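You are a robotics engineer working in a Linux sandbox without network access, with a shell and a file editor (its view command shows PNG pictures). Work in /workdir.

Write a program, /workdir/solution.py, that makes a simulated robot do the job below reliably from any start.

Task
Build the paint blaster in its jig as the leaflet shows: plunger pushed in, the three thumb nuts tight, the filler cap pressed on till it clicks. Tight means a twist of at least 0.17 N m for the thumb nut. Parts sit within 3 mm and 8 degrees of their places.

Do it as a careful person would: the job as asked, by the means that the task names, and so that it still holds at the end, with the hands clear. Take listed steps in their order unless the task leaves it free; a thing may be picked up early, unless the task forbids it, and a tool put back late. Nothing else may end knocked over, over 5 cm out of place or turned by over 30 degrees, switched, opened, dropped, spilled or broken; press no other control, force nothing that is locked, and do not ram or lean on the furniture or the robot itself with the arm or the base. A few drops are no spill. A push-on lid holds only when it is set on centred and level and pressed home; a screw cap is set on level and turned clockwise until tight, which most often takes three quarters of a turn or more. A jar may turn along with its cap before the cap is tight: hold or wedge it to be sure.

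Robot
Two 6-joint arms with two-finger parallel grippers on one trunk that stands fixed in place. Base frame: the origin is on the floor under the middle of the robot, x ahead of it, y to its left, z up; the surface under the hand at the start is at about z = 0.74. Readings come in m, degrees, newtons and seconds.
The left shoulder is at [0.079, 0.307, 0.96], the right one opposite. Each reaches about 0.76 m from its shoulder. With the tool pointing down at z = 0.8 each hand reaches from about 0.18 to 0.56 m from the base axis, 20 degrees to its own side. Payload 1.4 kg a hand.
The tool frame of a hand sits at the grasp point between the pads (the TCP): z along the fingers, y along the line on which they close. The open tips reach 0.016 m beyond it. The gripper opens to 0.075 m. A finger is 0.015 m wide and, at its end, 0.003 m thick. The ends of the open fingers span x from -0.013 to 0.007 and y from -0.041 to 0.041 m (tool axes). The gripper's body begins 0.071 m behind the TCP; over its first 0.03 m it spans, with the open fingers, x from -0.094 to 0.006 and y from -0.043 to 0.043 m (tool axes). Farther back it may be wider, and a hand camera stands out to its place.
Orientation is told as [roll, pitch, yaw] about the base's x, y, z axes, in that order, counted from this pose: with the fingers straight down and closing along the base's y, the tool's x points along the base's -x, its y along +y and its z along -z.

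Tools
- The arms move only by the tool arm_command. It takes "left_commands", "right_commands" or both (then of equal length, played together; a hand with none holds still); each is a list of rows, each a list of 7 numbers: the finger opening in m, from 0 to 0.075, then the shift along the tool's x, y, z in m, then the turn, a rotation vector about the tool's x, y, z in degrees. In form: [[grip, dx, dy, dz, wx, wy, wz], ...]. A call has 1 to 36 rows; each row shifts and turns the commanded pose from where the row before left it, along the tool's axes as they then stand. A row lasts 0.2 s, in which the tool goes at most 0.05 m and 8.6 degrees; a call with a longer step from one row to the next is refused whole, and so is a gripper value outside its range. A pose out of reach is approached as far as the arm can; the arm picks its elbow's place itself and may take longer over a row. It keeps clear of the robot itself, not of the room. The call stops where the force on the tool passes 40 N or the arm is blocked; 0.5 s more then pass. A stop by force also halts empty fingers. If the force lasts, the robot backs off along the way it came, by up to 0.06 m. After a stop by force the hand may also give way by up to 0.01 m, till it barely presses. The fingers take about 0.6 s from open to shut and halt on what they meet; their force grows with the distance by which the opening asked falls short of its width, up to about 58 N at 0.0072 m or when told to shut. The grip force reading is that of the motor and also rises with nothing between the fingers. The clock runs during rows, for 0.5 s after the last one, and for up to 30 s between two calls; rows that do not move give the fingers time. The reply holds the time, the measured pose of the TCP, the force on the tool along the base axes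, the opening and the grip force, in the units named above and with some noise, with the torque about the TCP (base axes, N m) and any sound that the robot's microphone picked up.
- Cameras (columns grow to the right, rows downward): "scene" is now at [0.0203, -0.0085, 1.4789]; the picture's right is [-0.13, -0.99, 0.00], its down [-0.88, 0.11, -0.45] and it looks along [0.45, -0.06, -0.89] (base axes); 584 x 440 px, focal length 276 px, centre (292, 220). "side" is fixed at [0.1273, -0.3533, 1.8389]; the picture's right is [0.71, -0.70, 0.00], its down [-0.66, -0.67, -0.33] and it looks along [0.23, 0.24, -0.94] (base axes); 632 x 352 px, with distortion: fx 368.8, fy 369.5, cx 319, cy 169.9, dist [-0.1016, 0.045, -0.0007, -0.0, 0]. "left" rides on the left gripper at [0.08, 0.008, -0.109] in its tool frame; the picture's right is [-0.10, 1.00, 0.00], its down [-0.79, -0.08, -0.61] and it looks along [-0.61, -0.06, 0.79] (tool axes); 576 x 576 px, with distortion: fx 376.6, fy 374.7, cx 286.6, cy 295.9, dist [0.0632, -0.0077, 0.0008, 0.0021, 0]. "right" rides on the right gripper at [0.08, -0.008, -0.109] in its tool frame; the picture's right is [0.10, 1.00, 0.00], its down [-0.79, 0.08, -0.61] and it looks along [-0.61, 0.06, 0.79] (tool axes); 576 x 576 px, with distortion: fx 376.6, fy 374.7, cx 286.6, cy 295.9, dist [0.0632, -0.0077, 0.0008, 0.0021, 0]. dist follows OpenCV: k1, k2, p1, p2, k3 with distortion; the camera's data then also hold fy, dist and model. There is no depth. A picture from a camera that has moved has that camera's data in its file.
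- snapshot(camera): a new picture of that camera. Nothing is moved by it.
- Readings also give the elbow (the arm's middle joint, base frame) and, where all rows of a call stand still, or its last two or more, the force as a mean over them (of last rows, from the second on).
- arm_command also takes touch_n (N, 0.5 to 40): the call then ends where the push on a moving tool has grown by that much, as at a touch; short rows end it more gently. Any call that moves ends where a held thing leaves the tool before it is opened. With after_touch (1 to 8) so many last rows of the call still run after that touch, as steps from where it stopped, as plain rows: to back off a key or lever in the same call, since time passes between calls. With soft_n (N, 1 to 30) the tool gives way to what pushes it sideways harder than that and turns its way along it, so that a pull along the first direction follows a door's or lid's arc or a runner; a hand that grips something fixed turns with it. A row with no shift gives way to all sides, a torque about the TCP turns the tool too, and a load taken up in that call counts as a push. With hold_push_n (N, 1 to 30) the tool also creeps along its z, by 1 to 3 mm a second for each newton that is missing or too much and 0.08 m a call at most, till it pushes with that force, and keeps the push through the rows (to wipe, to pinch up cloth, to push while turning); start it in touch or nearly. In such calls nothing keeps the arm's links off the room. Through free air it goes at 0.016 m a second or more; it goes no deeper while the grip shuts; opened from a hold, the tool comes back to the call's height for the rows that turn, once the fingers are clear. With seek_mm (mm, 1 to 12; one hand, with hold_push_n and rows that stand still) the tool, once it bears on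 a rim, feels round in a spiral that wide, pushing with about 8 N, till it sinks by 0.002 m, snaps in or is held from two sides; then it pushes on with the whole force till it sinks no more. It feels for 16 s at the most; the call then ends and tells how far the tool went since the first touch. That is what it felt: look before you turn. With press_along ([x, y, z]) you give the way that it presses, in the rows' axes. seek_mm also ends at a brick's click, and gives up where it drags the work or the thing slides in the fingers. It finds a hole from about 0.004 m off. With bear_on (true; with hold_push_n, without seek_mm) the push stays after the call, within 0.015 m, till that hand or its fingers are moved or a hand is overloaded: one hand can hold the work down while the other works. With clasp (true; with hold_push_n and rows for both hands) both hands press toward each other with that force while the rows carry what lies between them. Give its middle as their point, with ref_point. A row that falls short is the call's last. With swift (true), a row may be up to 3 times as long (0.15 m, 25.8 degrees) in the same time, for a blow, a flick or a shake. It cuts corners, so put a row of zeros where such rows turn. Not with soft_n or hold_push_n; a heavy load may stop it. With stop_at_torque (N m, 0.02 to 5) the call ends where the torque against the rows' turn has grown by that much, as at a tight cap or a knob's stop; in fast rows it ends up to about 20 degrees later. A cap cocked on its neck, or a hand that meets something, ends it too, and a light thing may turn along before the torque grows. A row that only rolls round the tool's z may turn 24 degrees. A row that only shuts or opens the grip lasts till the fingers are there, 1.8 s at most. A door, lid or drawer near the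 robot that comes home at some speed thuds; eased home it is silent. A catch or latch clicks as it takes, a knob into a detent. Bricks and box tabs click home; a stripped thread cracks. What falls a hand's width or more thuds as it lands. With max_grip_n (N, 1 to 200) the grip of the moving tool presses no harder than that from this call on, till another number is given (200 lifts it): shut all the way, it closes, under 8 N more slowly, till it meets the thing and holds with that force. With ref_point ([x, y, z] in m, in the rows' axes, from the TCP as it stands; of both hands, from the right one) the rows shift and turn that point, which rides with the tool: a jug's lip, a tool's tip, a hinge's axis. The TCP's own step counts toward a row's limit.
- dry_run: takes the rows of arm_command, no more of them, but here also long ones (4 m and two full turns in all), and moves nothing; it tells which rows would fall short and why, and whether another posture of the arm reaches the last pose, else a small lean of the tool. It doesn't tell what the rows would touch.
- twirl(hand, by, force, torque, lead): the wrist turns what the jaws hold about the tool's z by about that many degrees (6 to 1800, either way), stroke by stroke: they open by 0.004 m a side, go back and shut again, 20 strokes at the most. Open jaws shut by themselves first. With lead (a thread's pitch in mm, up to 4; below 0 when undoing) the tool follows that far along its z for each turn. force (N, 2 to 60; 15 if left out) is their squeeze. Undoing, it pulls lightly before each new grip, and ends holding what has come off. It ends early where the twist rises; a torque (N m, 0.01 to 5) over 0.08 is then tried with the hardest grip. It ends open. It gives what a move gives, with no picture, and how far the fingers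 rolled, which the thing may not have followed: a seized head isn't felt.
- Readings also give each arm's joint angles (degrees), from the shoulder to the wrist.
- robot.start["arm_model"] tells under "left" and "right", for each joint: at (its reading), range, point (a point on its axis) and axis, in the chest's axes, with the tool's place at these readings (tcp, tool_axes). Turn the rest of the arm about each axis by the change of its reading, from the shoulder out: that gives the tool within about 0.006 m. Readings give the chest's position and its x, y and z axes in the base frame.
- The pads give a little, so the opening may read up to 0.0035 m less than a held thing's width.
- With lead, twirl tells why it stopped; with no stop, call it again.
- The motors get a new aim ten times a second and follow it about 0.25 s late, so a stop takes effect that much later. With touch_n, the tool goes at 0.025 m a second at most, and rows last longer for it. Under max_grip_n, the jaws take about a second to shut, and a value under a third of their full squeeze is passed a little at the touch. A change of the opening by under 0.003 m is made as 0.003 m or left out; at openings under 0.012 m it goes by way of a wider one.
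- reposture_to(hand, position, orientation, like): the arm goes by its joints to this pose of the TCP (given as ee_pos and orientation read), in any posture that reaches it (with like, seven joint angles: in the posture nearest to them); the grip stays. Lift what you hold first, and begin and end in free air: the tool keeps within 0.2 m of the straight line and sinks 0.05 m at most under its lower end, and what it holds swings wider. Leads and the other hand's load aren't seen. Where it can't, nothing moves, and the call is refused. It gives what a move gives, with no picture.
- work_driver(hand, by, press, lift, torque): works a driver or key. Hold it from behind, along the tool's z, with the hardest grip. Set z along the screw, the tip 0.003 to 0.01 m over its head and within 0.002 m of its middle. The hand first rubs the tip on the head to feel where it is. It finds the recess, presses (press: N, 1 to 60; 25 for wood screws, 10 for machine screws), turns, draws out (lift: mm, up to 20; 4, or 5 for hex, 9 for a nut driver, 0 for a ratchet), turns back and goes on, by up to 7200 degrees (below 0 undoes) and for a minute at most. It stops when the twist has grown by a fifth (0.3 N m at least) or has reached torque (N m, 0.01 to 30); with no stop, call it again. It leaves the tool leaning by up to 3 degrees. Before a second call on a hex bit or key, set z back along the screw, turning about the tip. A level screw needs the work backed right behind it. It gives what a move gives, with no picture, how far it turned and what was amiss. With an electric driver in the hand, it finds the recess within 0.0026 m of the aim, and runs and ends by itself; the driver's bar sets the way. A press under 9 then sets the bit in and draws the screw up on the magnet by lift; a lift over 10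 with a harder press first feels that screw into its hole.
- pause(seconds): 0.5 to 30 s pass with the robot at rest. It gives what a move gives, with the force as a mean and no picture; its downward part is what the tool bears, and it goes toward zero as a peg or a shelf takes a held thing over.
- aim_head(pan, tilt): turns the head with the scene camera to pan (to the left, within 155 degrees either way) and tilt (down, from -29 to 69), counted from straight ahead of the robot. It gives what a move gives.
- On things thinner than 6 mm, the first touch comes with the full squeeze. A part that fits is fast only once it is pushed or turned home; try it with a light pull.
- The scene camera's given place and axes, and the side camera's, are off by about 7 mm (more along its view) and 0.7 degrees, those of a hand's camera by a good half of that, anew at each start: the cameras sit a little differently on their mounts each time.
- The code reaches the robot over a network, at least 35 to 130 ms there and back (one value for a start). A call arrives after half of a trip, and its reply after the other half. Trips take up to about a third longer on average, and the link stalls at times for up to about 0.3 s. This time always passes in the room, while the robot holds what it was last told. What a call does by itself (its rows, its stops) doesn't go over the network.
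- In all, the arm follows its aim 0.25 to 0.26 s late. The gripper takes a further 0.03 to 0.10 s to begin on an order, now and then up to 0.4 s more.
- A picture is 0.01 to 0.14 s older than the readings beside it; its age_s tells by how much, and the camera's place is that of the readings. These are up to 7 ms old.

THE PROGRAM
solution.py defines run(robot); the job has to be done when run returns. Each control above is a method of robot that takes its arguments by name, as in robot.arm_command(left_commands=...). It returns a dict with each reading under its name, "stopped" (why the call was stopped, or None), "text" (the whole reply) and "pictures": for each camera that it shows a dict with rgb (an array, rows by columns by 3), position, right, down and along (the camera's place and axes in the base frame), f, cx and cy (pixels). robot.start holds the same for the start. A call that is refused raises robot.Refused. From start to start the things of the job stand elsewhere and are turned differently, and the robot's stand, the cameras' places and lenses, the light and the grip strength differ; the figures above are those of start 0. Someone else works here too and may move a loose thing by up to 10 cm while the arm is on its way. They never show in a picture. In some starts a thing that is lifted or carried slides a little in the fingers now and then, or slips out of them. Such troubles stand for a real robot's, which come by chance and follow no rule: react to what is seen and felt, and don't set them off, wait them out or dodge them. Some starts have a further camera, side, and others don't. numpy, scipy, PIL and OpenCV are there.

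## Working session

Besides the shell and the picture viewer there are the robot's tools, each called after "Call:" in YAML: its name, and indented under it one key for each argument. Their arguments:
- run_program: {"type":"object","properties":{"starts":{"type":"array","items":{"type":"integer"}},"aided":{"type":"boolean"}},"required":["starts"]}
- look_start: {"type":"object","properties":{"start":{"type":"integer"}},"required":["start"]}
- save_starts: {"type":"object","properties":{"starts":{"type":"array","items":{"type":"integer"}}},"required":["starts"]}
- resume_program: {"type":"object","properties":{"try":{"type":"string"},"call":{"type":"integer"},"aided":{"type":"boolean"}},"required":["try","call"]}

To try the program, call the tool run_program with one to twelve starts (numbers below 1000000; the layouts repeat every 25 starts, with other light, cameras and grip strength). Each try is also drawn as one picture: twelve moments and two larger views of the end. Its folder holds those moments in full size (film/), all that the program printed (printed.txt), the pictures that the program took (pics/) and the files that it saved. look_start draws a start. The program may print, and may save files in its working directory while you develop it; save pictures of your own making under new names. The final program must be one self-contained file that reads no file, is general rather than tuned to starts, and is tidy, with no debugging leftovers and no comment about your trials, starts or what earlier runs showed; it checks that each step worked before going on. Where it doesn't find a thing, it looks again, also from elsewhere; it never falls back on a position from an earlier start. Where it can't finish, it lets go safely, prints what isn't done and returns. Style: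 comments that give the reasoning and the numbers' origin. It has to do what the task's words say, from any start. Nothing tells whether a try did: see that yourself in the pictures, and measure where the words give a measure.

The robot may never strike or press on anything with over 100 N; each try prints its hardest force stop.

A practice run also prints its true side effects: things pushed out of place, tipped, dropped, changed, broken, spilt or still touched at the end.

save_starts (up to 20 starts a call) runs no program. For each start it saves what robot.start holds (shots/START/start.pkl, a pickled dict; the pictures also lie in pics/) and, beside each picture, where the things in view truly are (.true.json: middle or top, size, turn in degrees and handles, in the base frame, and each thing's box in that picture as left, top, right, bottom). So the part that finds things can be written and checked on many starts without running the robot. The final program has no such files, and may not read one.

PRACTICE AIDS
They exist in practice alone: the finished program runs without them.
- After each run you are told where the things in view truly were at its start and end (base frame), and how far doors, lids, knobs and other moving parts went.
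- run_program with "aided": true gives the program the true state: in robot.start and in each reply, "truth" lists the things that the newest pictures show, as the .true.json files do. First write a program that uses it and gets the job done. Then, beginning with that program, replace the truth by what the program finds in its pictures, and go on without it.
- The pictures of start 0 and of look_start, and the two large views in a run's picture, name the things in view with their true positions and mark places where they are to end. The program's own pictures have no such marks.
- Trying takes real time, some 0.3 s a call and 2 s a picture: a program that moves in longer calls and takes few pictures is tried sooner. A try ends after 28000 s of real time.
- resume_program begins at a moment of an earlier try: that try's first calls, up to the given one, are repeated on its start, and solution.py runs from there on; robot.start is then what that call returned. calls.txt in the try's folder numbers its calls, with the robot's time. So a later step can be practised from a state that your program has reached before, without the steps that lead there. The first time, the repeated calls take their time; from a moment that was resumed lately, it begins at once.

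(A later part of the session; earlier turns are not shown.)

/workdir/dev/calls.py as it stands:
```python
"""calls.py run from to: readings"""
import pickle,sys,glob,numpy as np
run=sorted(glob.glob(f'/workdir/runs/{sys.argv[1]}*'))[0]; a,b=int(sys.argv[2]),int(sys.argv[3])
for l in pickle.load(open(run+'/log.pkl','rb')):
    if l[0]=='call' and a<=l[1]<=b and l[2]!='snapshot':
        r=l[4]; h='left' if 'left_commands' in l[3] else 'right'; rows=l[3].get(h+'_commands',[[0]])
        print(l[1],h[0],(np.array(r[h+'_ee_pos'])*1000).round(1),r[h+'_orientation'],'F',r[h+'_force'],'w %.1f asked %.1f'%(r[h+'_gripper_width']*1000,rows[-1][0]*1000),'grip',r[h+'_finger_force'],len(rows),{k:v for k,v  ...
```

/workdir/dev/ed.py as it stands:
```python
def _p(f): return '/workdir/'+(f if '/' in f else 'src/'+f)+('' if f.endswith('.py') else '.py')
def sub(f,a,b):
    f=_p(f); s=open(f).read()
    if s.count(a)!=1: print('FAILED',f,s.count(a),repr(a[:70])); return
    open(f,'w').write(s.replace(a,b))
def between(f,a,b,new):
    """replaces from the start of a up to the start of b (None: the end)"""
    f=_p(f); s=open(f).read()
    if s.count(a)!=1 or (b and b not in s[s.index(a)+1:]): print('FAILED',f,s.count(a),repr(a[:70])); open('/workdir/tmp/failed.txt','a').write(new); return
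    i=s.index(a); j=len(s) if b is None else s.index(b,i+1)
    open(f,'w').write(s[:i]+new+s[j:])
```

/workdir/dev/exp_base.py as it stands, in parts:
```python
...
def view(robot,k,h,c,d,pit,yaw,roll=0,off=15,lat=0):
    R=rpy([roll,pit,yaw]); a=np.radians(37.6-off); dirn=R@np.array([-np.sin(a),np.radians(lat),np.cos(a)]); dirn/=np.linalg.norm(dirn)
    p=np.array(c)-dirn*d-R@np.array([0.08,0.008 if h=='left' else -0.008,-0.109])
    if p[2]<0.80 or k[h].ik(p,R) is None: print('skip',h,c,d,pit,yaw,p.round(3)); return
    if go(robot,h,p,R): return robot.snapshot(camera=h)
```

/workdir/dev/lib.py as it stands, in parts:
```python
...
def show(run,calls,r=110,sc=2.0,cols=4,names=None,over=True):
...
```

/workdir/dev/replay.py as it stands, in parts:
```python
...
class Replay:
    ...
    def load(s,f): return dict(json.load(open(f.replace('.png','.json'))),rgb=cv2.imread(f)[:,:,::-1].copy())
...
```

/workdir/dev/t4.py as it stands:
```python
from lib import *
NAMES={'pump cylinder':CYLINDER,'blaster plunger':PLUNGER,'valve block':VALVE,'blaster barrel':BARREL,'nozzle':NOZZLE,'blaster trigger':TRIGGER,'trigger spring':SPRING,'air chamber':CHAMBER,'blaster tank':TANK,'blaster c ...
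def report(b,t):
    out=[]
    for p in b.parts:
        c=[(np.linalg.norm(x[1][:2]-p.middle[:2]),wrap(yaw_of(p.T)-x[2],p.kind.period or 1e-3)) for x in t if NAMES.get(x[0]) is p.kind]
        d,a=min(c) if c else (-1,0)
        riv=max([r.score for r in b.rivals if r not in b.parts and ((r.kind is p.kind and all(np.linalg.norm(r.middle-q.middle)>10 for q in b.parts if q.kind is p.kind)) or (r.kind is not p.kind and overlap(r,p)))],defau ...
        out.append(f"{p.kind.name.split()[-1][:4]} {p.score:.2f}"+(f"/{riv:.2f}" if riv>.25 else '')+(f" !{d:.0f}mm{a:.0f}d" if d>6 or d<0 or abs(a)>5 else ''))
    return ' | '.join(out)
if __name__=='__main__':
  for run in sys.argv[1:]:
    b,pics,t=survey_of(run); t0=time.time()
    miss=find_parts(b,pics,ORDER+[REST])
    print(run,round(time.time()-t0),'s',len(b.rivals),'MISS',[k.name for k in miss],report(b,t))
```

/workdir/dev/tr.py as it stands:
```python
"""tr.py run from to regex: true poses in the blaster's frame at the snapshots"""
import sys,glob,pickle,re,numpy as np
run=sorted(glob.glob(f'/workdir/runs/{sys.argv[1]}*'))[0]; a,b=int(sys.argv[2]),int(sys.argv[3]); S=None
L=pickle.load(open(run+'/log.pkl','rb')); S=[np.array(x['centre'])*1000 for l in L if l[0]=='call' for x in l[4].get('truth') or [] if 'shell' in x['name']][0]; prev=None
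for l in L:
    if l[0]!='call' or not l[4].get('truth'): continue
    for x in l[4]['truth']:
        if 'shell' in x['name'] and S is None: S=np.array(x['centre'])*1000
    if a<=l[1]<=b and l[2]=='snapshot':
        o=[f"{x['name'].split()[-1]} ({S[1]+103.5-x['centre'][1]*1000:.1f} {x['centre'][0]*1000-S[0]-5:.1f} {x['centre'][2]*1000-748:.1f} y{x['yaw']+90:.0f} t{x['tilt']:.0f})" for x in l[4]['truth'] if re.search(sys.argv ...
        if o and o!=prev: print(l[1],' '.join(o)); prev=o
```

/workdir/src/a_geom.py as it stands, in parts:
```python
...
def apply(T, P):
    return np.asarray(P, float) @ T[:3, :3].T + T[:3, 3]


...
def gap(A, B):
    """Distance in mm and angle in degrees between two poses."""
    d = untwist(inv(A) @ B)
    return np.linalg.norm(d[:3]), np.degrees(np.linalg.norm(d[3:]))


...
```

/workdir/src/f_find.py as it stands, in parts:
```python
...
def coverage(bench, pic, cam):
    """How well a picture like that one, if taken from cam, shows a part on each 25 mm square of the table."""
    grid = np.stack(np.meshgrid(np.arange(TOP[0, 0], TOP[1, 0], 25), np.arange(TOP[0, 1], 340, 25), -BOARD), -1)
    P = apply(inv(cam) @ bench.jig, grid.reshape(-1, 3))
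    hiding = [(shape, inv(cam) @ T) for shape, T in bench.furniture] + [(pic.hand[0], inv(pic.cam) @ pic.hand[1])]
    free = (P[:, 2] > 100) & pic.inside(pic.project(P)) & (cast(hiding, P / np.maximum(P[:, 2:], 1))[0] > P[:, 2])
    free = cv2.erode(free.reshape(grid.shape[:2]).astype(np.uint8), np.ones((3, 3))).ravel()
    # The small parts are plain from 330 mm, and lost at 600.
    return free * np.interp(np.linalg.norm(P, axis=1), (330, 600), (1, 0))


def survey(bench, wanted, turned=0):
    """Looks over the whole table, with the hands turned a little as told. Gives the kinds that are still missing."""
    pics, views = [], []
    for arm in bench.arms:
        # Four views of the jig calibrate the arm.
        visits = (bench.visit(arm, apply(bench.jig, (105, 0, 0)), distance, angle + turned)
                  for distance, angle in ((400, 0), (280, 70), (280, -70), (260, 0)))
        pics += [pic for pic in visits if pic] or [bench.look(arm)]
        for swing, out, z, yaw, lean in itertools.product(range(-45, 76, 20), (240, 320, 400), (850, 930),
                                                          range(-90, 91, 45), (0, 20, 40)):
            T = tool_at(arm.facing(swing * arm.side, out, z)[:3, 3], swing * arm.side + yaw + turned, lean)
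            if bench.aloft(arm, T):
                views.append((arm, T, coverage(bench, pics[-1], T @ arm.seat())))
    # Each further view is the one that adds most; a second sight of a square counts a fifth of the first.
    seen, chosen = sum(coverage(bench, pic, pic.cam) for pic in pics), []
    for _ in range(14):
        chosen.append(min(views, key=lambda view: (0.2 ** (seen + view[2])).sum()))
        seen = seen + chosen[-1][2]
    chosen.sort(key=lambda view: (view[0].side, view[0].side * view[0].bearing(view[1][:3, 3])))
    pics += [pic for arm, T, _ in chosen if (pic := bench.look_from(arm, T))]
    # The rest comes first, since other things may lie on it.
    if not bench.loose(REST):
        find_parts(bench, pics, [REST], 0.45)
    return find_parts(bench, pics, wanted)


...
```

```bash
cd /workdir/dev; ./R <<'E'
from ed import *
sub('f_find',"""    # The small parts are plain from 330 mm, and lost at 600.
    return free * np.interp(np.linalg.norm(P, axis=1), (330, 600), (1, 0))""","""    # The small parts are plain from 300 mm, and doubtful from 520. No hand gets farther than 720 from its foot.
    far = np.min([np.linalg.norm((apply(cam, P) - arm.foot)[:, :2], axis=1) for arm in bench.arms], axis=0)
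    return free * np.interp(np.linalg.norm(P, axis=1), (300, 520), (1, 0)) * (far < 720)""")
sub('f_find',"""        chosen.append(min(views, key=lambda view: (0.2 ** (seen + view[2])).sum()))
        seen = seen + chosen[-1][2]
""","""        chosen.append(min(views, key=lambda view: (0.2 ** (seen + view[2])).sum()))
        seen = seen + chosen[-1][2]
        views = [view for view in views if np.any(np.array(gap(view[1], chosen[-1][1])) > (90, 15))]
""")
E
python cover.py
```

```text
0 3 [430.   19.5] 22 none 0 far 1 second<0.65 11 [[737.0, 119.0]]
1 3 [380.   19.5] 22 none 0 far 3 second<0.65 14 [[687.0, 119.0], [571.0, -19.0], [694.0, 194.0]]
2 3 [480.   69.5] 22 none 0 far 9 second<0.65 12 [[668.0, -8.0], [787.0, 169.0], [785.0, -350.0], [766.0, 317.0], [664.0, -4.0], [769.0, 268.0]]
3 3 [480.  219.5] 22 none 0 far 16 second<0.65 4 [[715.0, -112.0], [664.0, 21.0], [787.0, 319.0], [785.0, -200.0], [716.0, 348.0], [766.0, 467.0]]
5 3 [380.  119.5] 22 none 1 far 3 second<0.65 32 [[687.0, 219.0], [567.0, 21.0], [241.0, -370.0]]
10 3 [380.  169.5] 22 none 1 far 7 second<0.65 39 [[568.0, 92.0], [196.0, -280.0], [303.0, 346.0], [244.0, 239.0], [295.0, 368.0], [291.0, 374.0]]
13 3 [380.  169.5] 22 none 4 far 7 second<0.65 29 [[568.0, 92.0], [196.0, -280.0], [244.0, 239.0], [215.0, -294.0], [221.0, -355.0], [210.0, -389.0]]
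19 3 [430.  220.5] 22 none 0 far 4 second<0.65 23 [[246.0, -229.0], [680.0, 540.0], [289.0, 64.0], [744.0, 395.0]]
23 3 [430.   69.5] 22 none 0 far 4 second<0.65 7 [[246.0, -380.0], [737.0, 169.0], [735.0, -350.0], [260.0, -489.0]]
left [342.07  33.62 998.29] [-43.  22.  73.  70.   0.   1.]
left [385.28 -49.53 897.65] [-47.  47.  56.  68.  12.  54.]
left [440.21  10.24 897.65] [-37.  50.  51.  75. -14. -74.]
left [398.58 -17.57 880.87] [-43.  41.  70.  54.   0.   1.]
right [333.52 -93.98 998.28] [37. 11. 87. 66. -0. -1.]
right [423.62 -44.34 904.74] [40. 46. 58. 76.  0. 65.]
right [432.97 -25.01 904.74] [ 31.  47.  56.  77.   0. -85.]
right [421.59 -33.98 885.72] [40. 53. 48. 78.  0. 36.]
right [ 349.82 -164.86  850.  ] [  38.   23.  111.   57.  -39. -107.]
right [ 422.32 -131.05  850.  ] [ 25.  13. 128.  -2.   0.  -0.]
right [ 446.17 -403.63  850.  ] [-15.  13. 128.  -2.   0.   0.]
right [ 446.17 -403.63  850.  ] [-23.  19. 117.  17.  31.  46.]
right [ 321.93 -483.64  850.  ] [-48.  23. 111.  57.  39. 107.]
right [ 387.46 -529.53  850.  ] [-35.  13. 128.  -2.   0.   0.]
right [ 289.23 -627.76  850.  ] [-65.  38.  87.  64.  39. 103.]
right [ 243.34 -562.23  850.  ] [-66.   4. 136.  14.  32.  49.]
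left [458.28 265.04 850.  ] [-13.  19. 117.  17.  31.  46.]
left [458.28 265.04 850.  ] [ -5.  13. 128.  -2.  -0.  -0.]
left [446.17 403.43 850.  ] [ 15.  13. 128.  -2.  -0.  -0.]
left [368.9  382.72 850.  ] [  28.   23.  111.   57.  -39. -107.]
left [291.62 362.02 850.  ] [ -0. -13. 152.  19.  34.  53.]
left [243.34 562.03 850.  ] [  68.   23.  111.   57.  -39. -107.]
```

```bash
cd /workdir/dev; cat slips.py | head -30; python slips.py 2>&1 | tail -30; for r in ../runs/02[3-8]*; do r=$(basename $r); [ -f ../runs/$r/log.pkl ] && ./P $r 0 2000 'PLAN tank' | sed "s/^/$r /"; done | awk '{print $1,$5,$6,$7,$8}' | column -c 200; python calls.py 028_start135 360 367
```

```text
import pickle,numpy as np,glob,sys
np.set_printoptions(precision=1,suppress=True,linewidth=200)
for run in sorted(glob.glob('/workdir/runs/'+(sys.argv[1] if sys.argv[1:] else '0[1-9]')+'*')):
    try: L=pickle.load(open(run+'/log.pkl','rb')); n=max(l[1] for l in L)
    except Exception as e: continue
    if n<150: continue
    ev=[]; cur=''; inut=False; wid={}
    for i,l in enumerate(L):
        if l[0]=='note' and l[2]=='say':
            s=l[3]
            if s.startswith('PLAN'): cur=s[5:14]; inut=False
            if s.startswith('nut '): inut=True
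            if s.startswith('held') and not inut:
                t=s.replace('[',' ').replace(']',' ').split()
                try:
                    near=float(t[1]); wide=float(t[8]); w=np.array(t[9:15],float)
                    if wide>near+0.1 and wide>0.3 and (np.linalg.norm(w[:3])>4.5 or abs(w[4])>4): ev.append(f'{l[1]} {cur} SLIDE {w} {near}/{wide}')
                except Exception: pass
        if l[0]=='call' and l[4].get('stopped') and 'left the tool' in l[4]['stopped'] and not (cur.startswith('thumb') and l[3].get('max_grip_n') or inut):
            after=None
            for m in L[i+1:]:
                if m[0]=='call' and m[4].get('truth'):
                    key={'air chamb':'chamber','valve blo':'valve','pump cyli':'cylinder','thumb nut':'nut','filler ca':'cap'}.get(cur,cur.split()[0])
                    c=[(x['tilt'],round(x['centre'][2]*1000)) for x in m[4]['truth'] if key in x['name'] and 'rest' not in x['name']]
                    if c: after=c; break
            ev.append(f'{l[1]} {cur} DROP {after}')
    print(run.split('/')[-1],n,ev)
025_start102 223 []
025_start107 360 ['115 pump cyli SLIDE [ 2.   0.4 -0.6 -0.   4.2 -0.5] 0.33/0.46', '249 spring le SLIDE [ 0.8 -1.6  4.6 -0.  -0.9 -0.9] 0.37/0.51', '251 spring le SLIDE [ 4.9 -1.2  5.2  0.  -1.2 -0.4] 0.38/0.62']
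025_start108 500 []
025_start112 230 ['86 valve blo DROP [(0, 753)]']
025_start114 551 []
025_start124 587 ['201 barrel ri SLIDE [-5.1 -0.1 -0.6 -0.1 -0.9  0.2] 0.38/0.63', '222 spring le SLIDE [-4.7 -0.  -3.8  0.   1.5  0. ] 0.37/0.65', '296 tank righ SLIDE [-3.7 -0.2 -0.8 -0.5 -9.9 -0.6] 0.22/0.5']
026_start104 263 []
026_start106 444 ['176 barrel ri SLIDE [-5.1 -0.1 -0.2  0.  -0.9  0.3] 0.34/0.69']
026_start109 536 ['225 barrel ri SLIDE [-5.   0.1 -0.6  0.  -0.8 -0.2] 0.36/0.55']
026_start110 486 ['220 spring le SLIDE [-4.2 -0.3 -5.1 -0.1  0.8 -1.1] 0.29/0.5']
026_start111 509 []
026_start115 271 []
026_start116 543 ['237 spring le SLIDE [-6.3  0.2 -4.7 -0.  -0.7 -0.5] 0.36/0.47', '322 thumb nut SLIDE [ 3.5 -0.   3.1 -0.  -1.9 -0. ] 0.35/0.45', '427 thumb nut SLIDE [ 0.4  0.  -1.5 -0.  -7.6 -0.3] 0.49/0.73']
026_start117 495 ['120 plunger l SLIDE [-0.9  0.1 -0.9  0.1  7.7 -0.3] 0.34/0.5']
027_start118 566 []
027_start119 727 ['321 spring le SLIDE [-2.6 -0.  -5.6 -0.   0.4 -0.1] 0.36/0.55']
027_start120 674 ['330 spring le SLIDE [-2.8  0.2 -4.9 -0.   0.3 -1.3] 0.45/0.72']
027_start121 602 ['260 spring le SLIDE [-4.7 -0.3 -2.8 -0.   0.3 -0. ] 0.5/0.64']
027_start122 1116 ['325 spring le DROP [(1, 747)]', '341 spring le SLIDE [-5.5  0.2 -4.6  0.   0.4 -0.2] 0.39/0.58', '474 thumb nut SLIDE [ 0.4 -0.   1.8 -0.  -5.6 -0.1] 0.5/0.62', '588 thumb nut DROP [(0, 788), (0, 746), (0, 788)]']
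027_start123 321 []
027_start129 639 ['274 spring le SLIDE [ 6.4  0.5  0.9  0.   1.3 -0.1] 0.3/0.48']
027_start136 519 ['223 spring le SLIDE [-5.2 -0.  -3.9  0.   1.5  0.3] 0.3/0.5']
028_start130 562 []
028_start131 550 ['53 air chamb SLIDE [ 2.4 -0.  -2.3 -0.1  4.3 -1.5] 0.46/0.58', '272 spring le SLIDE [-4.6  0.  -3.2 -0.   0.6  0.1] 0.44/0.62']
028_start132 582 []
028_start133 654 ['338 spring le SLIDE [-2.2 -0.  -6.4 -0.   0.5  0.1] 0.36/0.59']
028_start134 623 ['365 tank left SLIDE [-4.3 -0.6  0.   0.7 -6.7  1.8] 0.33/0.44']
028_start135 450 ['287 barrel le SLIDE [-0.6  0.1  0.8 -0.2 -4.1 -0.1] 0.36/0.48', '303 spring le SLIDE [-3.1  0.2 -3.3  0.   0.5  0.6] 0.46/0.58', '365 tank left DROP [(127, 28)]']
028_start137 724 ['222 plunger r SLIDE [-0.1 -0.2 -1.5 -0.  -4.5 -0.2] 0.46/0.58', '286 barrel ri SLIDE [-4.5  0.  -1.2  0.  -1.5 -0.1] 0.31/0.6', '338 spring le SLIDE [-5.9 -0.3 -4.1 -0.1 -0.2 -0.6] 0.4/0.59']
028_start138 185 ['97 pump cyli SLIDE [-6.5 -0.  -0.5  0.1  0.3 -0.5] 0.31/0.59']
361 l [248.4 154.7 796.6] [3.7, -8.3, -84.0] F [-0.2, -1.3, -2.4] w 38.2 asked 37.8 grip 0.0 8   
362 l [249.1 153.7 796.9] [3.9, -8.4, -84.2] F [0.6, -0.1, -0.2] w 14.4 asked 0.0 grip 33.8 2 {'max_grip_n': 40}  
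363 l [249.5 152.  827.8] [4.1, -8.5, -84.3] F [-1.6, 2.6, 0.1] w 14.4 asked 0.0 grip 34.0 5   
365 l [265.6 137.9 879.9] [4.6, -9.3, -83.6] F [0.0, -1.6, -0.2] w 0.0 asked 0.0 grip 41.1 17   stopped in row 5 (left hand): the held thing left the tool; 
366 l [266.5 136.8 880. ] [4.7, -9.2, -83.7] F [-0.6, 0.2, -0.5] w 0.0 asked 0.0 grip 40.7 4  thud, thud, thud 
367 l [266.6 136.9 880. ] [4.6, -9.3, -83.7] F [-0.2, -1.0, -0.3] w 11.1 asked 11.0 grip 0.1 2   bash: column: command not found
```

```bash
cd /workdir/dev; for r in ../runs/02[3-8]*; do r=$(basename $r); [ -f ../runs/$r/log.pkl ] && ./P $r 0 2000 'PLAN tank' | sed "s/^/$r /"; done | awk '{printf "%s %s %s %s %s | ", $1,$5,$6,$7,$8}'; echo; ./P 028_start135 355 366; ./R <<'E'
from lib import *
show('028_start135',[357,359,364],r=200,sc=1.1,cols=3,names=['tank'])
E
```

```text
025_start100 left 20 49.50 False | 025_start100 right 20 15.80 True | 025_start101 left 10 49.50 False | 025_start101 right 20 15.80 True | 025_start114 left 20 15.80 False | 025_start114 left 41 15.80 True | 025_start124 right 41 15.80 False | 025_start124 right 41 15.80 False | 025_start124 right 20 15.80 True | 026_start106 left 41 15.80 True | 026_start109 left 35 15.80 True | 026_start110 left 0 15.80 True | 026_start116 left 46 15.80 True | 026_start117 left 41 15.80 True | 027_start118 right 46 15.80 True | 027_start119 left 20 15.80 True | 027_start120 left 10 15.80 True | 027_start121 left 35 15.80 True | 027_start122 left 41 15.80 False | 027_start122 left 28 15.80 True | 027_start129 left 28 15.80 True | 027_start136 left 41 15.80 True | 028_start130 left 10 49.50 True | 028_start131 left 41 15.80 True | 028_start132 left -12 15.80 False | 028_start132 right 20 15.80 True | 028_start133 left 28 15.80 False | 028_start133 left 28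 15.80 True | 028_start134 left 35 15.80 True | 028_start135 left 10 15.80 True | 028_start137 left 28 15.80 True | 
355 RESULT trigger 0.71 0.88 [ 0.39 -0.04 -0.02  0.61  0.36  2.49] True
355 PLAN tank left 10 15.80 True
358 take tank 22 0.57 [-0.4 0.6 -1.4 0.2 0.6 -0.2]
360 take tank 0 0.52 [0.5 0.8 -1.8 0.2 0.5 0]
361 at [0.4 -1.9 -0.7 0.4 0 0.1]
362 width 14.40 15.80
364 held 0.58 [0.7 0.1 -0.8 0.1 0 -0.6] 0.58 [0 0.2 -1.8 0.1 0 -0.6] 14.40 True
365 >> left joints allow a turn about the tool's z of: [80, -170] stopped in row 5 (left hand): the held thing left the tool; the commanded pose is now the measured one
365 AGAIN tank stopped in row 5 (left hand): the held thing left the tool; the commanded pose is now the measured one
366  HEARD thud, thud, thud
  File "/workdir/tmp/s_28077.py", line 2, in <module>
    show('028_start135',[357,359,364],r=200,sc=1.1,cols=3,names=['tank'])
    ~~~~^^^^^^^^^^^^^^^^^^^^^^^^^^^^^^^^^^^^^^^^^^^^^^^^^^^^^^^^^^^^^^^^^
  File "/workdir/dev/lib.py", line 89, in show
    pic=runpic(run,c); F={}
  File "/workdir/dev/lib.py", line 65, in runpic
    p=loadpic(fs[len(fs)-len(calls)+calls.index(n)])
                                    ~~~~~~~~~~~^^^
ValueError: 357 is not in list
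```

View /workdir/tmp/a.png

```text
The path /workdir/tmp/a.png does not exist. Please provide a valid path.
```

```bash
cd /workdir/dev; cat > seat.py <<'E'
import pickle,numpy as np,glob,sys,re,collections
np.set_printoptions(precision=1,suppress=True,linewidth=200)
NOM={'air chamber':('chamber',764),'valve block':('valve',763),'pump cylinder':('cylinder',765),'nozzle':('nozzle',765),'barrel':('barrel',765),'spring':('spring',765),'trigger':('blaster trigger',765),'tank':('tank',769),'cover':('cover',779)}
R=collections.defaultdict(list)
for run in sorted(glob.glob('/workdir/runs/'+(sys.argv[1] if sys.argv[1:] else '02[5-9]')+'*')):
    try: L=pickle.load(open(run+'/log.pkl','rb'))
    except Exception: continue
    cur=None; last=None; rings=0
    for i,l in enumerate(L):
        if l[0]=='note' and l[2]=='say':
            s=l[3]
            if s.startswith('PLAN'): cur=next((k for k in NOM if s[5:].startswith(k)),None); last=None; rings=0
            v=lambda: np.array(re.findall(r'\[([^\]]*)\]',s)[-2].split(),float)
            if cur and s.startswith(('down','ring')): last=v()[2]; rings+=s.startswith('ring')
            if cur and s.startswith('push'):
                t=None; n=0
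                for m in L[i:]:
                    if m[0]=='call' and m[2]=='snapshot' and m[4].get('truth'):
                        c=[x for x in m[4]['truth'] if NOM[cur][0] in x['name']]
                        if c: t=(round(c[0]['centre'][2]*1000-NOM[cur][1]),c[0]['tilt']); break
                R[cur].append((last,v()[2],rings,t,run[-3:],l[1])); rings=0
for k,r in R.items():
    ok=[x for x in r if x[3] and abs(x[3][0])<=1]; a=np.array([x[:2] for x in ok],float)
    print(k,len(r),'before',np.nanpercentile(a[:,0],[0,50,90,100]),'after',np.percentile(a[:,1],[0,50,90,100]),'rings',np.bincount([x[2] for x in ok]),[x for x in r if x not in ok])
E
python seat.py; python - <<'E'
import re
t=open('/workdir/runs/028_start144/calls.txt').read().split('\n'); print(len(t)); print('\n'.join(x[:200] for x in t[100:150]))
E
ls ../runs/028_start144
```

```text
air chamber 32 before [-3.6  0.7  2.1  2.5] after [-5.2  0.1  1.1  1.5] rings [21  6  3  1  1] []
valve block 31 before [-1.3  0.8  2.1  2.4] after [-1.8 -0.2  0.6  2.5] rings [25  6] []
pump cylinder 32 before [-1.8  1.   2.1  2.5] after [-2.2 -0.3  0.8  1.7] rings [23  5  1  2] [(np.float64(2.2), np.float64(2.3), 4, (3, 4), '137', 151)]
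nozzle 26 before [-0.9  0.2  0.7  1. ] after [-2.  -0.8 -0.1  0.2] rings [20  4  2] []
barrel 26 before [-1.2  0.5  1.5  2.3] after [-2.2 -0.8  0.4  1.3] rings [14  6  0  3] [(np.float64(-0.8), np.float64(-1.3), 1, (40, 7), '108', 211), (np.float64(1.6), np.float64(1.3), 1, (2, 3), '118', 232), (np.float64(1.4), np.float64(-1.8), 0, (47, 1), '119', 297)]
spring 25 before [-2.5  0.7  2.3  2.5] after [-4.9 -2.6  1.4  2.3] rings [19  3] [(np.float64(2.4), np.float64(0.6), 2, (-8, 0), '107', 259), (np.float64(-2.2), np.float64(-11.0), 0, (-11, 0), '108', 248), (np.float64(2.1), np.float64(0.9), 0, (3, 34), '137', 348)]
trigger 23 before [-0.8  1.3  2.   3.1] after [-2.7  0.2  1.5  2.2] rings [16  3  2  0  0  2] []
tank 23 before [-1.7  0.4  1.8  2.4] after [-3.4 -1.5 -0.1  0.2] rings [14  3  3  0  0  1] [(np.float64(2.3), np.float64(1.2), 1, (5, 15), '134', 345), (np.float64(-0.1), np.float64(-1.5), 0, (2, 5), '134', 370)]
cover 22 before [-0.1  1.7  1.9  2.2] after [-0.2  0.7  1.7  2.1] rings [10  2  5  2  2  1] []
171
101 218.6 s arm_command
102 223.4 s arm_command
103 223.5 s snapshot
104 225.2 s arm_command
105 225.3 s snapshot
106 228.8 s arm_command
107 230.4 s arm_command
108 232.0 s arm_command
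109 233.4 s arm_command
110 235.3 s arm_command
111 236.9 s arm_command
112 237.0 s snapshot
113 241.4 s arm_command
114 241.4 s snapshot
115 244.0 s arm_command
116 245.4 s arm_command
117 246.6 s arm_command
118 248.4 s arm_command
119 252.6 s arm_command
120 258.2 s arm_command
121 258.3 s snapshot
122 260.0 s arm_command
123 260.0 s snapshot
124 263.5 s arm_command
125 265.1 s arm_command
126 267.3 s arm_command
127 268.9 s arm_command
128 268.9 s snapshot
129 272.9 s arm_command
130 273.0 s snapshot
131 275.4 s arm_command
132 275.4 s snapshot
133 277.9 s arm_command
134 280.1 s arm_command
135 282.3 s arm_command
136 285.5 s arm_command
137 288.2 s arm_command
138 289.6 s arm_command
139 290.6 s arm_command
140 292.4 s arm_command
141 292.4 s snapshot
142 298.1 s arm_command
143 298.1 s snapshot
144 300.0 s arm_command
145 300.1 s snapshot
146 303.1 s arm_command
147 305.1 s arm_command
148 306.5 s arm_command
149 309.1 s arm_command
150 313.1 s arm_command
calls.txt
film
film.png
pics
printed.txt
solution.py
```

```bash
cd /workdir/dev; ./P 028_start137 135 160 | cut -c1-150; python tr.py 028_start137 130 260 'cylinder|shell' | head -30; ./P 027_start118 222 240 | cut -c1-150; python tr.py 027_start118 225 300 'barrel' | head; ./P 028_start134 335 375 | cut -c1-150
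```

```text
136 held 0.49 [0.3 0 0.2 -0.3 0 -0] 0.49 [0.8 0.1 0.4 -0.2 0 -0] 23.00 True
136 off [-3.9 -0.8 2.2 0.1 0.4 0.3]
138 held 0.50 [0.3 0 0.2 -0.1 0 -0] 0.50 [0.7 0 0.4 0 0.1 -0] 23.00 True
138 off [3 2.6 -1 0.2 -0.1 -0.3]
140 held 0.46 [0.3 0 0.1 -0.2 0 0] 0.46 [0.7 0.1 0.3 -0.2 0 -0] 23.00 True
140 off [-3.2 -0.3 1.7 0.2 0 0.1]
141 down [-2 -0.7 8.4 0.1 0.2 0.5] [-4.9 -2.5 -0.3]
142 down [-2 0.5 6.9 0.1 0.3 0.1] [-5.2 -3.8  0. ]
143 down [-4.1 2.2 7.4 1 0.8 0.2] [7.2 4.5 0.5]
144 ring [3.5, 5, 6.5, 8] [0.8 -2.5 6.9 0 -0.4 0.1] [-1.4 -2.4 -0.2]
145 down [-1.7 0.8 7.9 0.4 0.5 -0.1] [2.4 2.1 1.8]
146 ring [5, 6.5, 8] [2.9 -1.6 3.9 0 -0.7 0.2] [-4.8 -3.3  0.7]
147 down [2 -0.3 4.5 -0.2 -0.4 0.1] [-1.8 -0.9  0.9]
148 ring [6.5, 8] [2.2 -1 3 0 -0.3 0] [ 0.7 -0.5  1.7]
149 down [1.7 -0.7 3.2 0 -0.2 -0.2] [1.2 0.  1.7]
150 ring [8] [2 -1.2 2.2 -0.2 -0.1 0.2] [-6.9 -3.5  0.5]
151 push [2 -1.4 2.3 -0.2 -0.5 -0.1] [-0.8  0.2  2.3]
155 RESULT pump cylinder 0.42 0.94 [ 4.34 -0.43 -0.01  0.39 -3.62 -0.19] True
157 RESULT pump cylinder 0.35 0.95 [ 5.17 -0.38 -0.12 -0.29 -3.85 -0.34] True
159 RESULT pump cylinder 0.45 0.86 [ 7.56  2.77  0.35  0.39 -3.5   0.3 ] True
159 REDO pump cylinder
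132 cylinder (358.5 105.0 33.0 y227 t0) shell (103.5 -6.0 23.0 y0 t0)
134 cylinder (154.5 23.0 48.0 y0 t0) shell (103.5 -6.0 23.0 y0 t0)
136 cylinder (150.5 20.0 29.0 y0 t1) shell (103.5 -6.0 23.0 y0 t0)
138 cylinder (157.5 23.0 26.0 y0 t1) shell (103.5 -6.0 23.0 y0 t0)
140 cylinder (151.5 20.0 29.0 y0 t1) shell (103.5 -6.0 23.0 y0 t0)
155 cylinder (159.5 21.0 20.0 y0 t4) shell (102.5 -5.0 23.0 y0 t0)
170 cylinder (159.5 22.0 50.0 y1 t4) shell (102.5 -5.0 23.0 y0 t0)
172 cylinder (151.5 21.0 50.0 y0 t1) shell (102.5 -5.0 23.0 y0 t0)
174 cylinder (150.5 20.0 26.0 y0 t1) shell (102.5 -5.0 23.0 y0 t0)
180 cylinder (150.5 21.0 17.0 y0 t0) shell (102.5 -5.0 23.0 y0 t0)
238 cylinder (150.5 22.0 17.0 y0 t0) shell (102.5 -5.0 23.0 y0 t0)
222 width 11.00 12.20
224 held 0.60 [-1.2 -0.4 1.2 0 0 -0.5] 0.62 [-1.6 -0.4 1.1 0 0.5 -0.5] 11.00 False
226 held 0.59 [0.4 0.2 0.3 0.1 0 0.9] 0.59 [1.3 0.2 0.6 0.1 -0.1 0.9] 11.00 True
228 held 0.69 [0.4 0.3 0.3 0.1 0 1] 0.55 [1.8 0.4 -0.7 0.1 1.9 1] 11.00 True
228 off [0.6 1.2 0 0 -0.1 0.2]
229 down [0.5 0.8 2.4 0 0.1 -0.1] [-0.8 -0.3 -0.6]
230 down [1.4 0.7 2.4 -0.1 0.1 0] [2.6 0.2 1.3]
231 ring [3.5, 5] [1.4 0.5 1.6 0 0.2 -0.1] [0.2 0.1 2.8]
232 push [1.6 1 1.3 0.1 0.2 -0.1] [1.8 0.4 3.2]
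236 RESULT barrel 0.55 0.96 [0.39 0.28 0.12 0.78 2.36 0.83] True
236 PLAN spring left 41 22 True
239 take spring 22 0.70 [-1.6 -0.9 -0.7 0 0.2 4.1]
226 barrel (151.5 56.0 48.0 y180 t1)
228 barrel (148.5 52.0 25.0 y181 t1)
236 barrel (149.5 52.0 19.0 y181 t3)
285 barrel (150.5 52.0 19.0 y181 t3)
335 held 0.61 [0.8 0.1 -1 -0.2 0 1.2] 0.62 [0.3 0.2 -1.3 -0.2 0.5 1.2] 14.40 True
337 held 0.54 [-0.3 0.1 -0.1 -0.1 0 0] 0.54 [-0.5 0.1 -0.3 0 0.4 0] 14.40 True
339 held 0.51 [-0.3 0.2 -0.1 -0.2 0 0] 0.51 [-0.6 0.2 -0.3 -0.1 0.4 0] 14.40 True
339 off [0.8 -0.4 1.2 0.1 0.1 0.2]
340 down [2.2 2.6 10.4 0.5 -0.3 -0] [0.3 0.1 0.6]
341 down [2 3.1 8.3 0.6 -0.6 0.1] [-1.2  0.9  0. ]
342 down [2.5 4.5 8.2 0.9 -0.8 0.1] [ 2.8 -2.4 -1.9]
343 ring [3.5, 5, 6.5, 8] [-1.3 0.3 3.8 0 0.1 0.2] [-1.2  1.3  1. ]
344 down [2.2 4 2.3 0.6 -0.5 -0.1] [-2.2  0.9  0.1]
345 push [-1.4 1.7 1.2 0.1 0 0.2] [ 1.6 -0.8  3.6]
349 RESULT tank 0.39 0.96 [-7.36 -1.    0.3   2.74 -3.07 -0.18] True
351 RESULT tank 0.42 0.91 [-5.5   3.79  0.12 -6.88  0.54 -0.42] True
353 RESULT tank 0.36 0.95 [-1.97  0.13 -0.32 -9.43 -0.16 -0.74] True
353 REDO tank
359 at [1.3 1.3 -2.9 -0.1 0.1 -0.2]
360 at [-0.7 0.1 -0.9 0.1 -0.2 0.3]
361 width 14.60 15.80
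363 held 0.34 [2.2 1.1 -0.8 0.1 0 -0.8] 0.43 [-2.3 0.6 -0.8 0.9 -6.8 1] 14.60 True
365 held 0.33 [-0.1 0 -0.2 -0.1 0 -0] 0.44 [-4.3 -0.6 0 0.7 -6.7 1.8] 14.60 True
367 held 0.42 [-0.1 -0.1 -0.2 0.3 0 -0.1] 0.44 [-0.9 -0.2 -0.6 0.3 -1.2 0] 14.60 True
367 off [0.9 -1.2 -3.2 -0.2 0.3 -0.1]
368 down [-1.3 1.3 3.7 0.5 -0.1 0.1] [1.2 1.7 0.2]
369 down [-1.9 0.8 -0.1 0.4 0.5 -0.1] [-3.4 -1.5 -0.6]
370 push [0.1 0.9 -1.5 0.4 0.1 -0.2] [-1.  -0.5  1.2]
374 RESULT tank 0.53 0.96 [-1.71  1.27 -0.71 -4.39  3.12  1.12] True
374 PLAN cover left 20 15 True
```

```bash
cd /workdir/dev; ./R <<'E'
import pickle,numpy as np,glob,sys,re,collections
np.set_printoptions(precision=1,suppress=True,linewidth=200)
NOM={'air chamber':('chamber',764),'valve block':('valve',763),'pump cylinder':('cylinder',765),'nozzle':('nozzle',765),'barrel':('barrel',765),'spring':('spring',765),'trigger':('blaster trigger',765),'tank':('tank',769),'cover':('cover',779)}
R=collections.defaultdict(list)
for run in sorted(glob.glob('/workdir/runs/02[5-9]*')):
    try: L=pickle.load(open(run+'/log.pkl','rb'))
    except Exception: continue
    tr=None
    for l in L:
        if l[0]=='call' and l[4].get('truth'): tr=l[4]['truth']
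        if l[0]=='note' and l[2]=='say' and l[3].startswith('RESULT'):
            k=next(k for k in NOM if l[3][7:].startswith(k)); v=np.array(re.findall(r'\[([^\]]*)\]',l[3])[0].split(),float)
            c=[x for x in tr if NOM[k][0] in x['name']]
            if c: R[k].append((*v[3:5],c[0]['tilt'],round(c[0]['centre'][2]*1000-NOM[k][1]),int(run[-3:]),l[1]))
for k,r in R.items():
    a=np.array(r); ok=(a[:,2]<=1)&(abs(a[:,3])<=1)
    print(k,ok.sum(),'roll',np.percentile(a[ok,0],[0,10,50,90,100]) if ok.any() else 0,'pitch',np.percentile(a[ok,1],[0,10,50,90,100]) if ok.any() else 0); 
    if k!='spring': print(a[~ok].round(1).tolist())
E
python fin.py 028_start13 | tail -12; python fin.py 027 | tail
```

```text
028_start130 cylin@562(0,0,0 y0 t0) plung@562(1,0,0 y0 t15) block@562(0,0,0 y0 t0) barre@562(-1,0,0 y-1 t0) nozzl@562(-1,0,0 y0 t0) trigg@562(-2,1,0 y-6 t0) sprin@313(1,0,0 y0 t0) chamb@562(0,1,0 y0 t0) tank@562(0,1,0 y-1 t0) cover@562(0,1,0 y0 t0) cap@562(0,0,-11 y75 t0)
028_start131 cylin@550(-1,0,0 y0 t0) plung@550(1,0,0 y0 t15) block@550(0,0,0 y-1 t0) barre@550(0,0,0 y0 t0) nozzl@550(-1,0,0 y0 t0) trigg@550(-1,1,0 y-1 t1) sprin@550(1,1,0 y-1 t0) chamb@550(0,1,0 y0 t0) tank@550(0,1,0 y0 t0) cover@550(0,1,0 y0 t0) cap@550(0,0,-11 y-33 t0)
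028_start132 cylin@582(-1,0,0 y-1 t0) plung@582(1,0,0 y-1 t15) block@582(-1,0,0 y0 t0) barre@582(-1,0,0 y0 t0) nozzl@582(-1,0,0 y0 t0) trigg@582(-2,1,0 y-3 t1) sprin@582(0,1,0 y-1 t0) chamb@582(-2,1,0 y0 t0) tank@582(0,1,0 y-1 t0) cover@582(-1,1,0 y0 t0) cap@582(0,0,-11 y-85 t0)
028_start133 cylin@654(-1,0,0 y0 t0) plung@654(0,0,0 y-1 t15) block@654(-1,0,0 y0 t0) barre@654(-1,0,0 y-1 t0) nozzl@654(-1,0,0 y0 t0) trigg@654(-2,1,0 y-2 t1) sprin@435(0,0,0 y0 t22) chamb@654(-2,1,0 y0 t0) tank@654(-1,1,0 y-1 t0) cover@654(-2,0,0 y0 t0) cap@654(-2,0,-11 y11 t0)
028_start134 cylin@623(-1,0,0 y-1 t0) plung@623(-2,0,0 y0 t15) block@623(0,0,0 y-1 t0) barre@623(0,0,0 y-1 t0) nozzl@623(-1,0,0 y0 t0) trigg@623(-1,1,0 y-2 t1) sprin@623(1,1,0 y0 t0) chamb@623(0,1,0 y0 t0) tank@623(0,1,0 y-1 t0) cover@623(-1,0,0 y0 t0) cap@623(0,0,-11 y14 t0)
028_start135 cylin@450(0,0,0 y0 t0) plung@450(0,0,0 y0 t15) block@450(1,0,0 y1 t0) barre@450(0,0,0 y0 t0) nozzl@450(0,0,0 y0 t0) trigg@450(1,0,0 y2 t1) sprin@440(2,0,0 y0 t20) chamb@450(0,-1,0 y0 t0)
028_start137 cylin@724(-2,0,0 y0 t0) plung@724(0,0,0 y-1 t15) block@724(-1,0,0 y0 t0) barre@724(-2,0,0 y-1 t0) nozzl@724(-2,0,0 y-1 t0) trigg@724(-2,1,0 y-1 t1) sprin@442(0,0,0 y0 t22) chamb@724(-2,1,0 y0 t0) tank@724(0,0,0 y-2 t0) cover@724(-1,0,0 y-1 t0) cap@724(0,0,-11 y-16 t0)
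028_start138 cylin@185(-1,2,0 y0 t0) plung@185(0,0,0 y-1 t15) block@185(0,0,1 y0 t0) nozzl@185(-1,0,0 y0 t0) chamb@185(0,0,0 y0 t0)
027_start118 cylin@566(-2,0,0 y0 t0) plung@566(-1,0,0 y0 t15) block@566(-1,0,0 y-1 t0) barre@566(-2,0,0 y0 t0) nozzl@566(-1,0,0 y0 t0) trigg@566(-2,1,0 y-2 t1) sprin@566(0,1,0 y0 t0) chamb@566(-2,1,0 y0 t0) tank@566(0,1,0 y-1 t0) cover@566(-1,0,0 y0 t0) cap@566(0,0,-11 y59 t0)
027_start119 cylin@727(-1,0,0 y0 t0) plung@727(9,0,0 y0 t15) block@727(0,-1,0 y0 t0) barre@727(-1,0,0 y0 t0) nozzl@727(-2,0,0 y0 t0) trigg@727(-2,0,0 y-6 t1) sprin@447(0,-1,0 y0 t0) chamb@727(0,-1,0 y0 t0) tank@727(-1,-1,0 y0 t0) cover@727(0,-1,0 y0 t0)
027_start120 cylin@674(-2,0,0 y0 t0) plung@674(0,0,0 y1 t105) block@674(-1,-1,0 y0 t0) barre@674(-2,0,0 y0 t0) nozzl@674(-2,0,0 y0 t0) trigg@674(-2,0,0 y-4 t1) sprin@674(-1,0,0 y0 t22) chamb@674(-2,0,0 y0 t0) tank@674(-2,0,0 y-1 t0) cover@674(-2,0,0 y0 t0) cap@674(-2,0,-11 y89 t0)
027_start121 cylin@602(0,0,0 y0 t0) plung@602(1,0,0 y-1 t15) block@602(1,0,0 y0 t0) barre@602(0,0,0 y0 t0) nozzl@602(0,0,0 y0 t0) trigg@602(0,0,0 y-2 t1) sprin@372(0,1,0 y0 t22) chamb@602(0,0,0 y0 t0) tank@602(0,1,0 y1 t0) cover@602(1,0,0 y0 t0) cap@602(0,0,-11 y35 t0)
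027_start122 
027_start123 chamb@321(0,-1,0 y0 t0)
027_start129 cylin@639(0,0,0 y0 t0) plung@639(0,0,0 y0 t15) block@639(0,0,0 y1 t0) barre@639(-1,0,0 y0 t0) nozzl@639(-1,2,0 y1 t0) trigg@639(0,0,0 y1 t1) sprin@392(-1,1,0 y0 t22) chamb@639(0,0,0 y0 t0) tank@639(-1,1,0 y0 t1) cover@639(0,1,0 y0 t0) cap@639(-2,0,-11 y62 t1)
027_start136 cylin@519(-1,0,0 y0 t0) plung@519(-1,0,0 y-1 t15) block@519(0,0,0 y0 t0) barre@519(-1,0,0 y0 t0) nozzl@519(-1,0,0 y-1 t0) trigg@519(-2,1,0 y-5 t1) sprin@519(0,1,0 y0 t0) chamb@519(0,0,0 y0 t0) tank@519(-1,1,0 y-1 t0) cover@519(-1,1,0 y0 t0) cap@519(-2,0,-11 y7 t0)Traceback (most recent call last):
  File "/workdir/tmp/s_28161.py", line 12, in <module>
    k=next(k for k in NOM if l[3][7:].startswith(k)); v=np.array(re.findall(r'\[([^\]]*)\]',l[3])[0].split(),float)
StopIteration
```

```bash
cd /workdir/dev; cat > tiltstat.py <<'E'
import pickle,numpy as np,glob,sys,re,collections
np.set_printoptions(precision=1,suppress=True,linewidth=200)
NOM={'air chamber':('chamber',764),'valve block':('valve',763),'pump cylinder':('cylinder',765),'nozzle':('nozzle',765),'barrel':('barrel',765),'spring':('spring',765),'trigger':('blaster trigger',765),'tank':('tank',769),'cover':('cover',779)}
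R=collections.defaultdict(list)
for run in sorted(glob.glob('/workdir/runs/02[5-9]*')):
    try: L=pickle.load(open(run+'/log.pkl','rb'))
    except Exception: continue
    tr=None
    for l in L:
        if l[0]=='call' and l[4].get('truth'): tr=l[4]['truth']
        if l[0]=='note' and l[2]=='say' and l[3].startswith('RESULT'):
            k=next((k for k in NOM if l[3][7:].startswith(k)),None)
            if not k or not tr: continue
            v=np.array(re.findall(r'\[([^\]]*)\]',l[3])[0].split(),float)
            c=[x for x in tr if NOM[k][0] in x['name']]
            if c and len(v)==6: R[k].append((*v[3:5],c[0]['tilt'],round(c[0]['centre'][2]*1000-NOM[k][1]),int(run[-3:]),l[1]))
for k,r in R.items():
    a=np.array(r); ok=(a[:,2]<=1)&(abs(a[:,3])<=1)
    print(k,ok.sum(),'roll',np.percentile(a[ok,0],[0,10,50,90,100]) if ok.any() else 0,'pitch',np.percentile(a[ok,1],[0,10,50,90,100]) if ok.any() else 0); 
    if k!='spring': print(a[~ok].round(1).tolist())
E
python tiltstat.py
```

```text
air chamber 32 roll [-0.7 -0.3 -0.1  0.3  0.4] pitch [-1.5 -1.2 -0.1  0.4  1.5]
[]
valve block 31 roll [-1.4 -0.4 -0.1  0.3  0.4] pitch [-1.1 -0.9 -0.3  0.1  0.5]
[]
pump cylinder 31 roll [-1.8 -1.5 -0.7  0.4  1.3] pitch [-2.9 -2.4 -0.7 -0.2  1.2]
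[[0.4, -3.6, 4.0, 3.0, 137.0, 155.0], [-0.3, -3.8, 4.0, 3.0, 137.0, 157.0], [0.4, -3.5, 4.0, 3.0, 137.0, 159.0]]
nozzle 26 roll [-0.9 -0.6 -0.3  0.5  1. ] pitch [-0.3  0.4  1.7  2.5  2.7]
[]
barrel 24 roll [-1.  -0.7  0.2  0.9  1.2] pitch [-1.   0.1  1.7  2.1  3.1]
[[-0.2, -0.2, 7.0, 40.0, 108.0, 215.0], [0.8, 2.4, 3.0, 2.0, 118.0, 236.0], [-1.9, 0.5, 1.0, 47.0, 119.0, 309.0], [1.7, 2.1, 3.0, 2.0, 119.0, 311.0]]
spring 12 roll [-0.1 -0.   0.   0.   0. ] pitch [-0.2 -0.1  0.1  0.5  0.9]
trigger 23 roll [-0.3 -0.1  0.6  1.2  1.8] pitch [-0.9 -0.5  0.3  1.   1.7]
[]
tank 22 roll [-2.9 -2.2 -0.8  0.6  1.6] pitch [-5.1 -2.  -0.4  1.9  3. ]
[[2.7, -3.1, 15.0, 5.0, 134.0, 349.0], [-6.9, 0.5, 15.0, 5.0, 134.0, 351.0], [-9.4, -0.2, 15.0, 5.0, 134.0, 353.0], [-4.4, 3.1, 5.0, 2.0, 134.0, 374.0]]
cover 22 roll [0.  0.5 3.2 5.4 5.5] pitch [-0.9 -0.8  0.   0.7  0.8]
[]
```

```bash
cd /workdir/dev; python calls.py 025_start112 82 87; python calls.py 027_start122 321 326;  python calls.py 027_start122 583 589; ./P 027_start123 60 110 | cut -c1-170 | head -50
```

```text
82 r [ 429.6 -242.8  755.9] [-0.4, 0.1, 52.9] F [-0.9, 0.2, 4.1] w 52.4 asked 52.0 grip 0.1 14   
83 r [ 427.9 -243.7  764.4] [-0.3, 0.6, 53.0] F [-0.4, 0.2, -0.7] w 52.4 asked 52.0 grip 0.0 6   
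84 r [ 428.  -243.6  766.3] [-0.2, 0.2, 53.2] F [0.4, 0.7, -0.7] w 52.4 asked 52.0 grip 0.0 4   
85 r [ 428.3 -243.4  766.5] [-0.2, 0.1, 53.1] F [0.1, 0.2, 0.2] w 29.5 asked 0.0 grip 21.8 2 {'max_grip_n': 25}  
86 r [ 427.4 -244.1  796.8] [-0.2, 0.1, 53.0] F [-0.5, 0.1, -0.1] w 0.0 asked 0.0 grip 44.0 5   stopped in row 5 (right hand): the held thing left the tool;
87 r [ 427.9 -244.9  796.7] [-0.2, 0.1, 53.0] F [0.2, 0.2, 0.2] w 0.0 asked 0.0 grip 43.6 4   
321 l [537.6 460.9 763. ] [-0.4, -10.1, 85.5] F [-4.0, -0.7, 0.1] w 43.6 asked 44.0 grip 0.0 4   
322 l [538.8 461.1 763. ] [-0.7, -10.3, 85.3] F [-0.7, 0.1, 0.3] w 21.2 asked 0.0 grip 9.5 2 {'max_grip_n': 15}  
323 l [538.3 461.3 790.2] [-0.5, -10.2, 85.3] F [-1.4, -0.1, -0.6] w 21.2 asked 0.0 grip 9.7 5   
325 l [545.2 413.7 839. ] [-0.5, -9.9, 72.0] F [-0.7, -0.6, -0.1] w 0.0 asked 0.0 grip 17.2 22   stopped in row 6 (left hand): the held thing left the tool; 
326 l [547.5 413.7 841.6] [-0.9, -10.1, 72.1] F [-0.3, 0.1, -0.1] w 0.0 asked 0.0 grip 17.5 4   
583 r [ 554.8 -251.5  755.8] [-0.4, -0.8, 107.0] F [2.3, 0.5, 2.8] w 44.4 asked 45.4 grip 1.1 11   
584 r [ 556.1 -250.7  757.6] [-0.6, -1.0, 107.1] F [-5.5, -1.5, 0.3] w 44.0 asked 45.4 grip 0.2 4   
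585 r [ 556.9 -250.6  759.3] [-0.6, -1.0, 107.0] F [0.3, -0.4, 1.7] w 24.0 asked 0.0 grip 22.8 2 {'max_grip_n': 25}  
586 r [ 559.1 -249.2  790.7] [-1.0, -1.0, 107.1] F [5.2, -0.5, 0.6] w 24.0 asked 0.0 grip 23.0 5   
588 r [346.3 -96.  771.1] [-0.2, 0.9, -34.5] F [-2.6, -1.7, 0.3] w 0.0 asked 0.0 grip 45.3 29   stopped in row 27 (right hand): the held thing left the tool
589 r [350.9 -93.4 773.9] [0.3, 0.8, -34.6] F [-0.4, -0.5, 0.2] w 0.0 asked 0.0 grip 45.6 4   
62 RESULT air chamber 0.36 0.88 [ 0.44  0.36  0.01 -0.26  0.1  -2.12] True
62 PLAN valve block right 20 30 False
64 take valve block 22 0.61 [0.4 4.4 -1.1 -0.2 0.1 0]
66 take valve block 0 0.56 [0.7 -0.4 -0.5 -0.3 0 0.3]
67 touched -0.75
68 at [2.7 2.1 2.2 0 0.2 -0]
69 at [-1.3 0.7 -2.4 0 0 -0.1]
70 at [1.3 1.5 0.9 -0.1 0.2 0]
71 width 29.70 30
73 held 0.47 [1.4 -0.2 -0.9 -0.1 0 -0.1] 0.48 [1.3 -0.2 -1 -0.1 -0.1 0] 29.70 False
75 laid [1.5 1.4 13.9 0.3 -0.1 -0.5] [ 3.4 -1.4  6.6]
78 PLAN valve block right 10 30 True
80 take valve block 22 0.26 [1.4 1.8 4.4 -0.1 -0.3 2.7]
80 AGAIN valve block the valve block is not where it was
87 FOUND [('valve block', [552, -446, 752], (0.3), False), ('valve block', [552, -446, 752], (0.31), False), ('valve block', [556, -451, 752], (0.31), False)] MISSING ['v
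89 FOUND [('valve block', [552, -446, 752], (0.3), False), ('valve block', [552, -446, 752], (0.3), False)] MISSING ['valve block']
91 FOUND [('valve block', [552, -446, 752], (0.32), False), ('valve block', [552, -446, 752], (0.32), False)] MISSING ['valve block']
```

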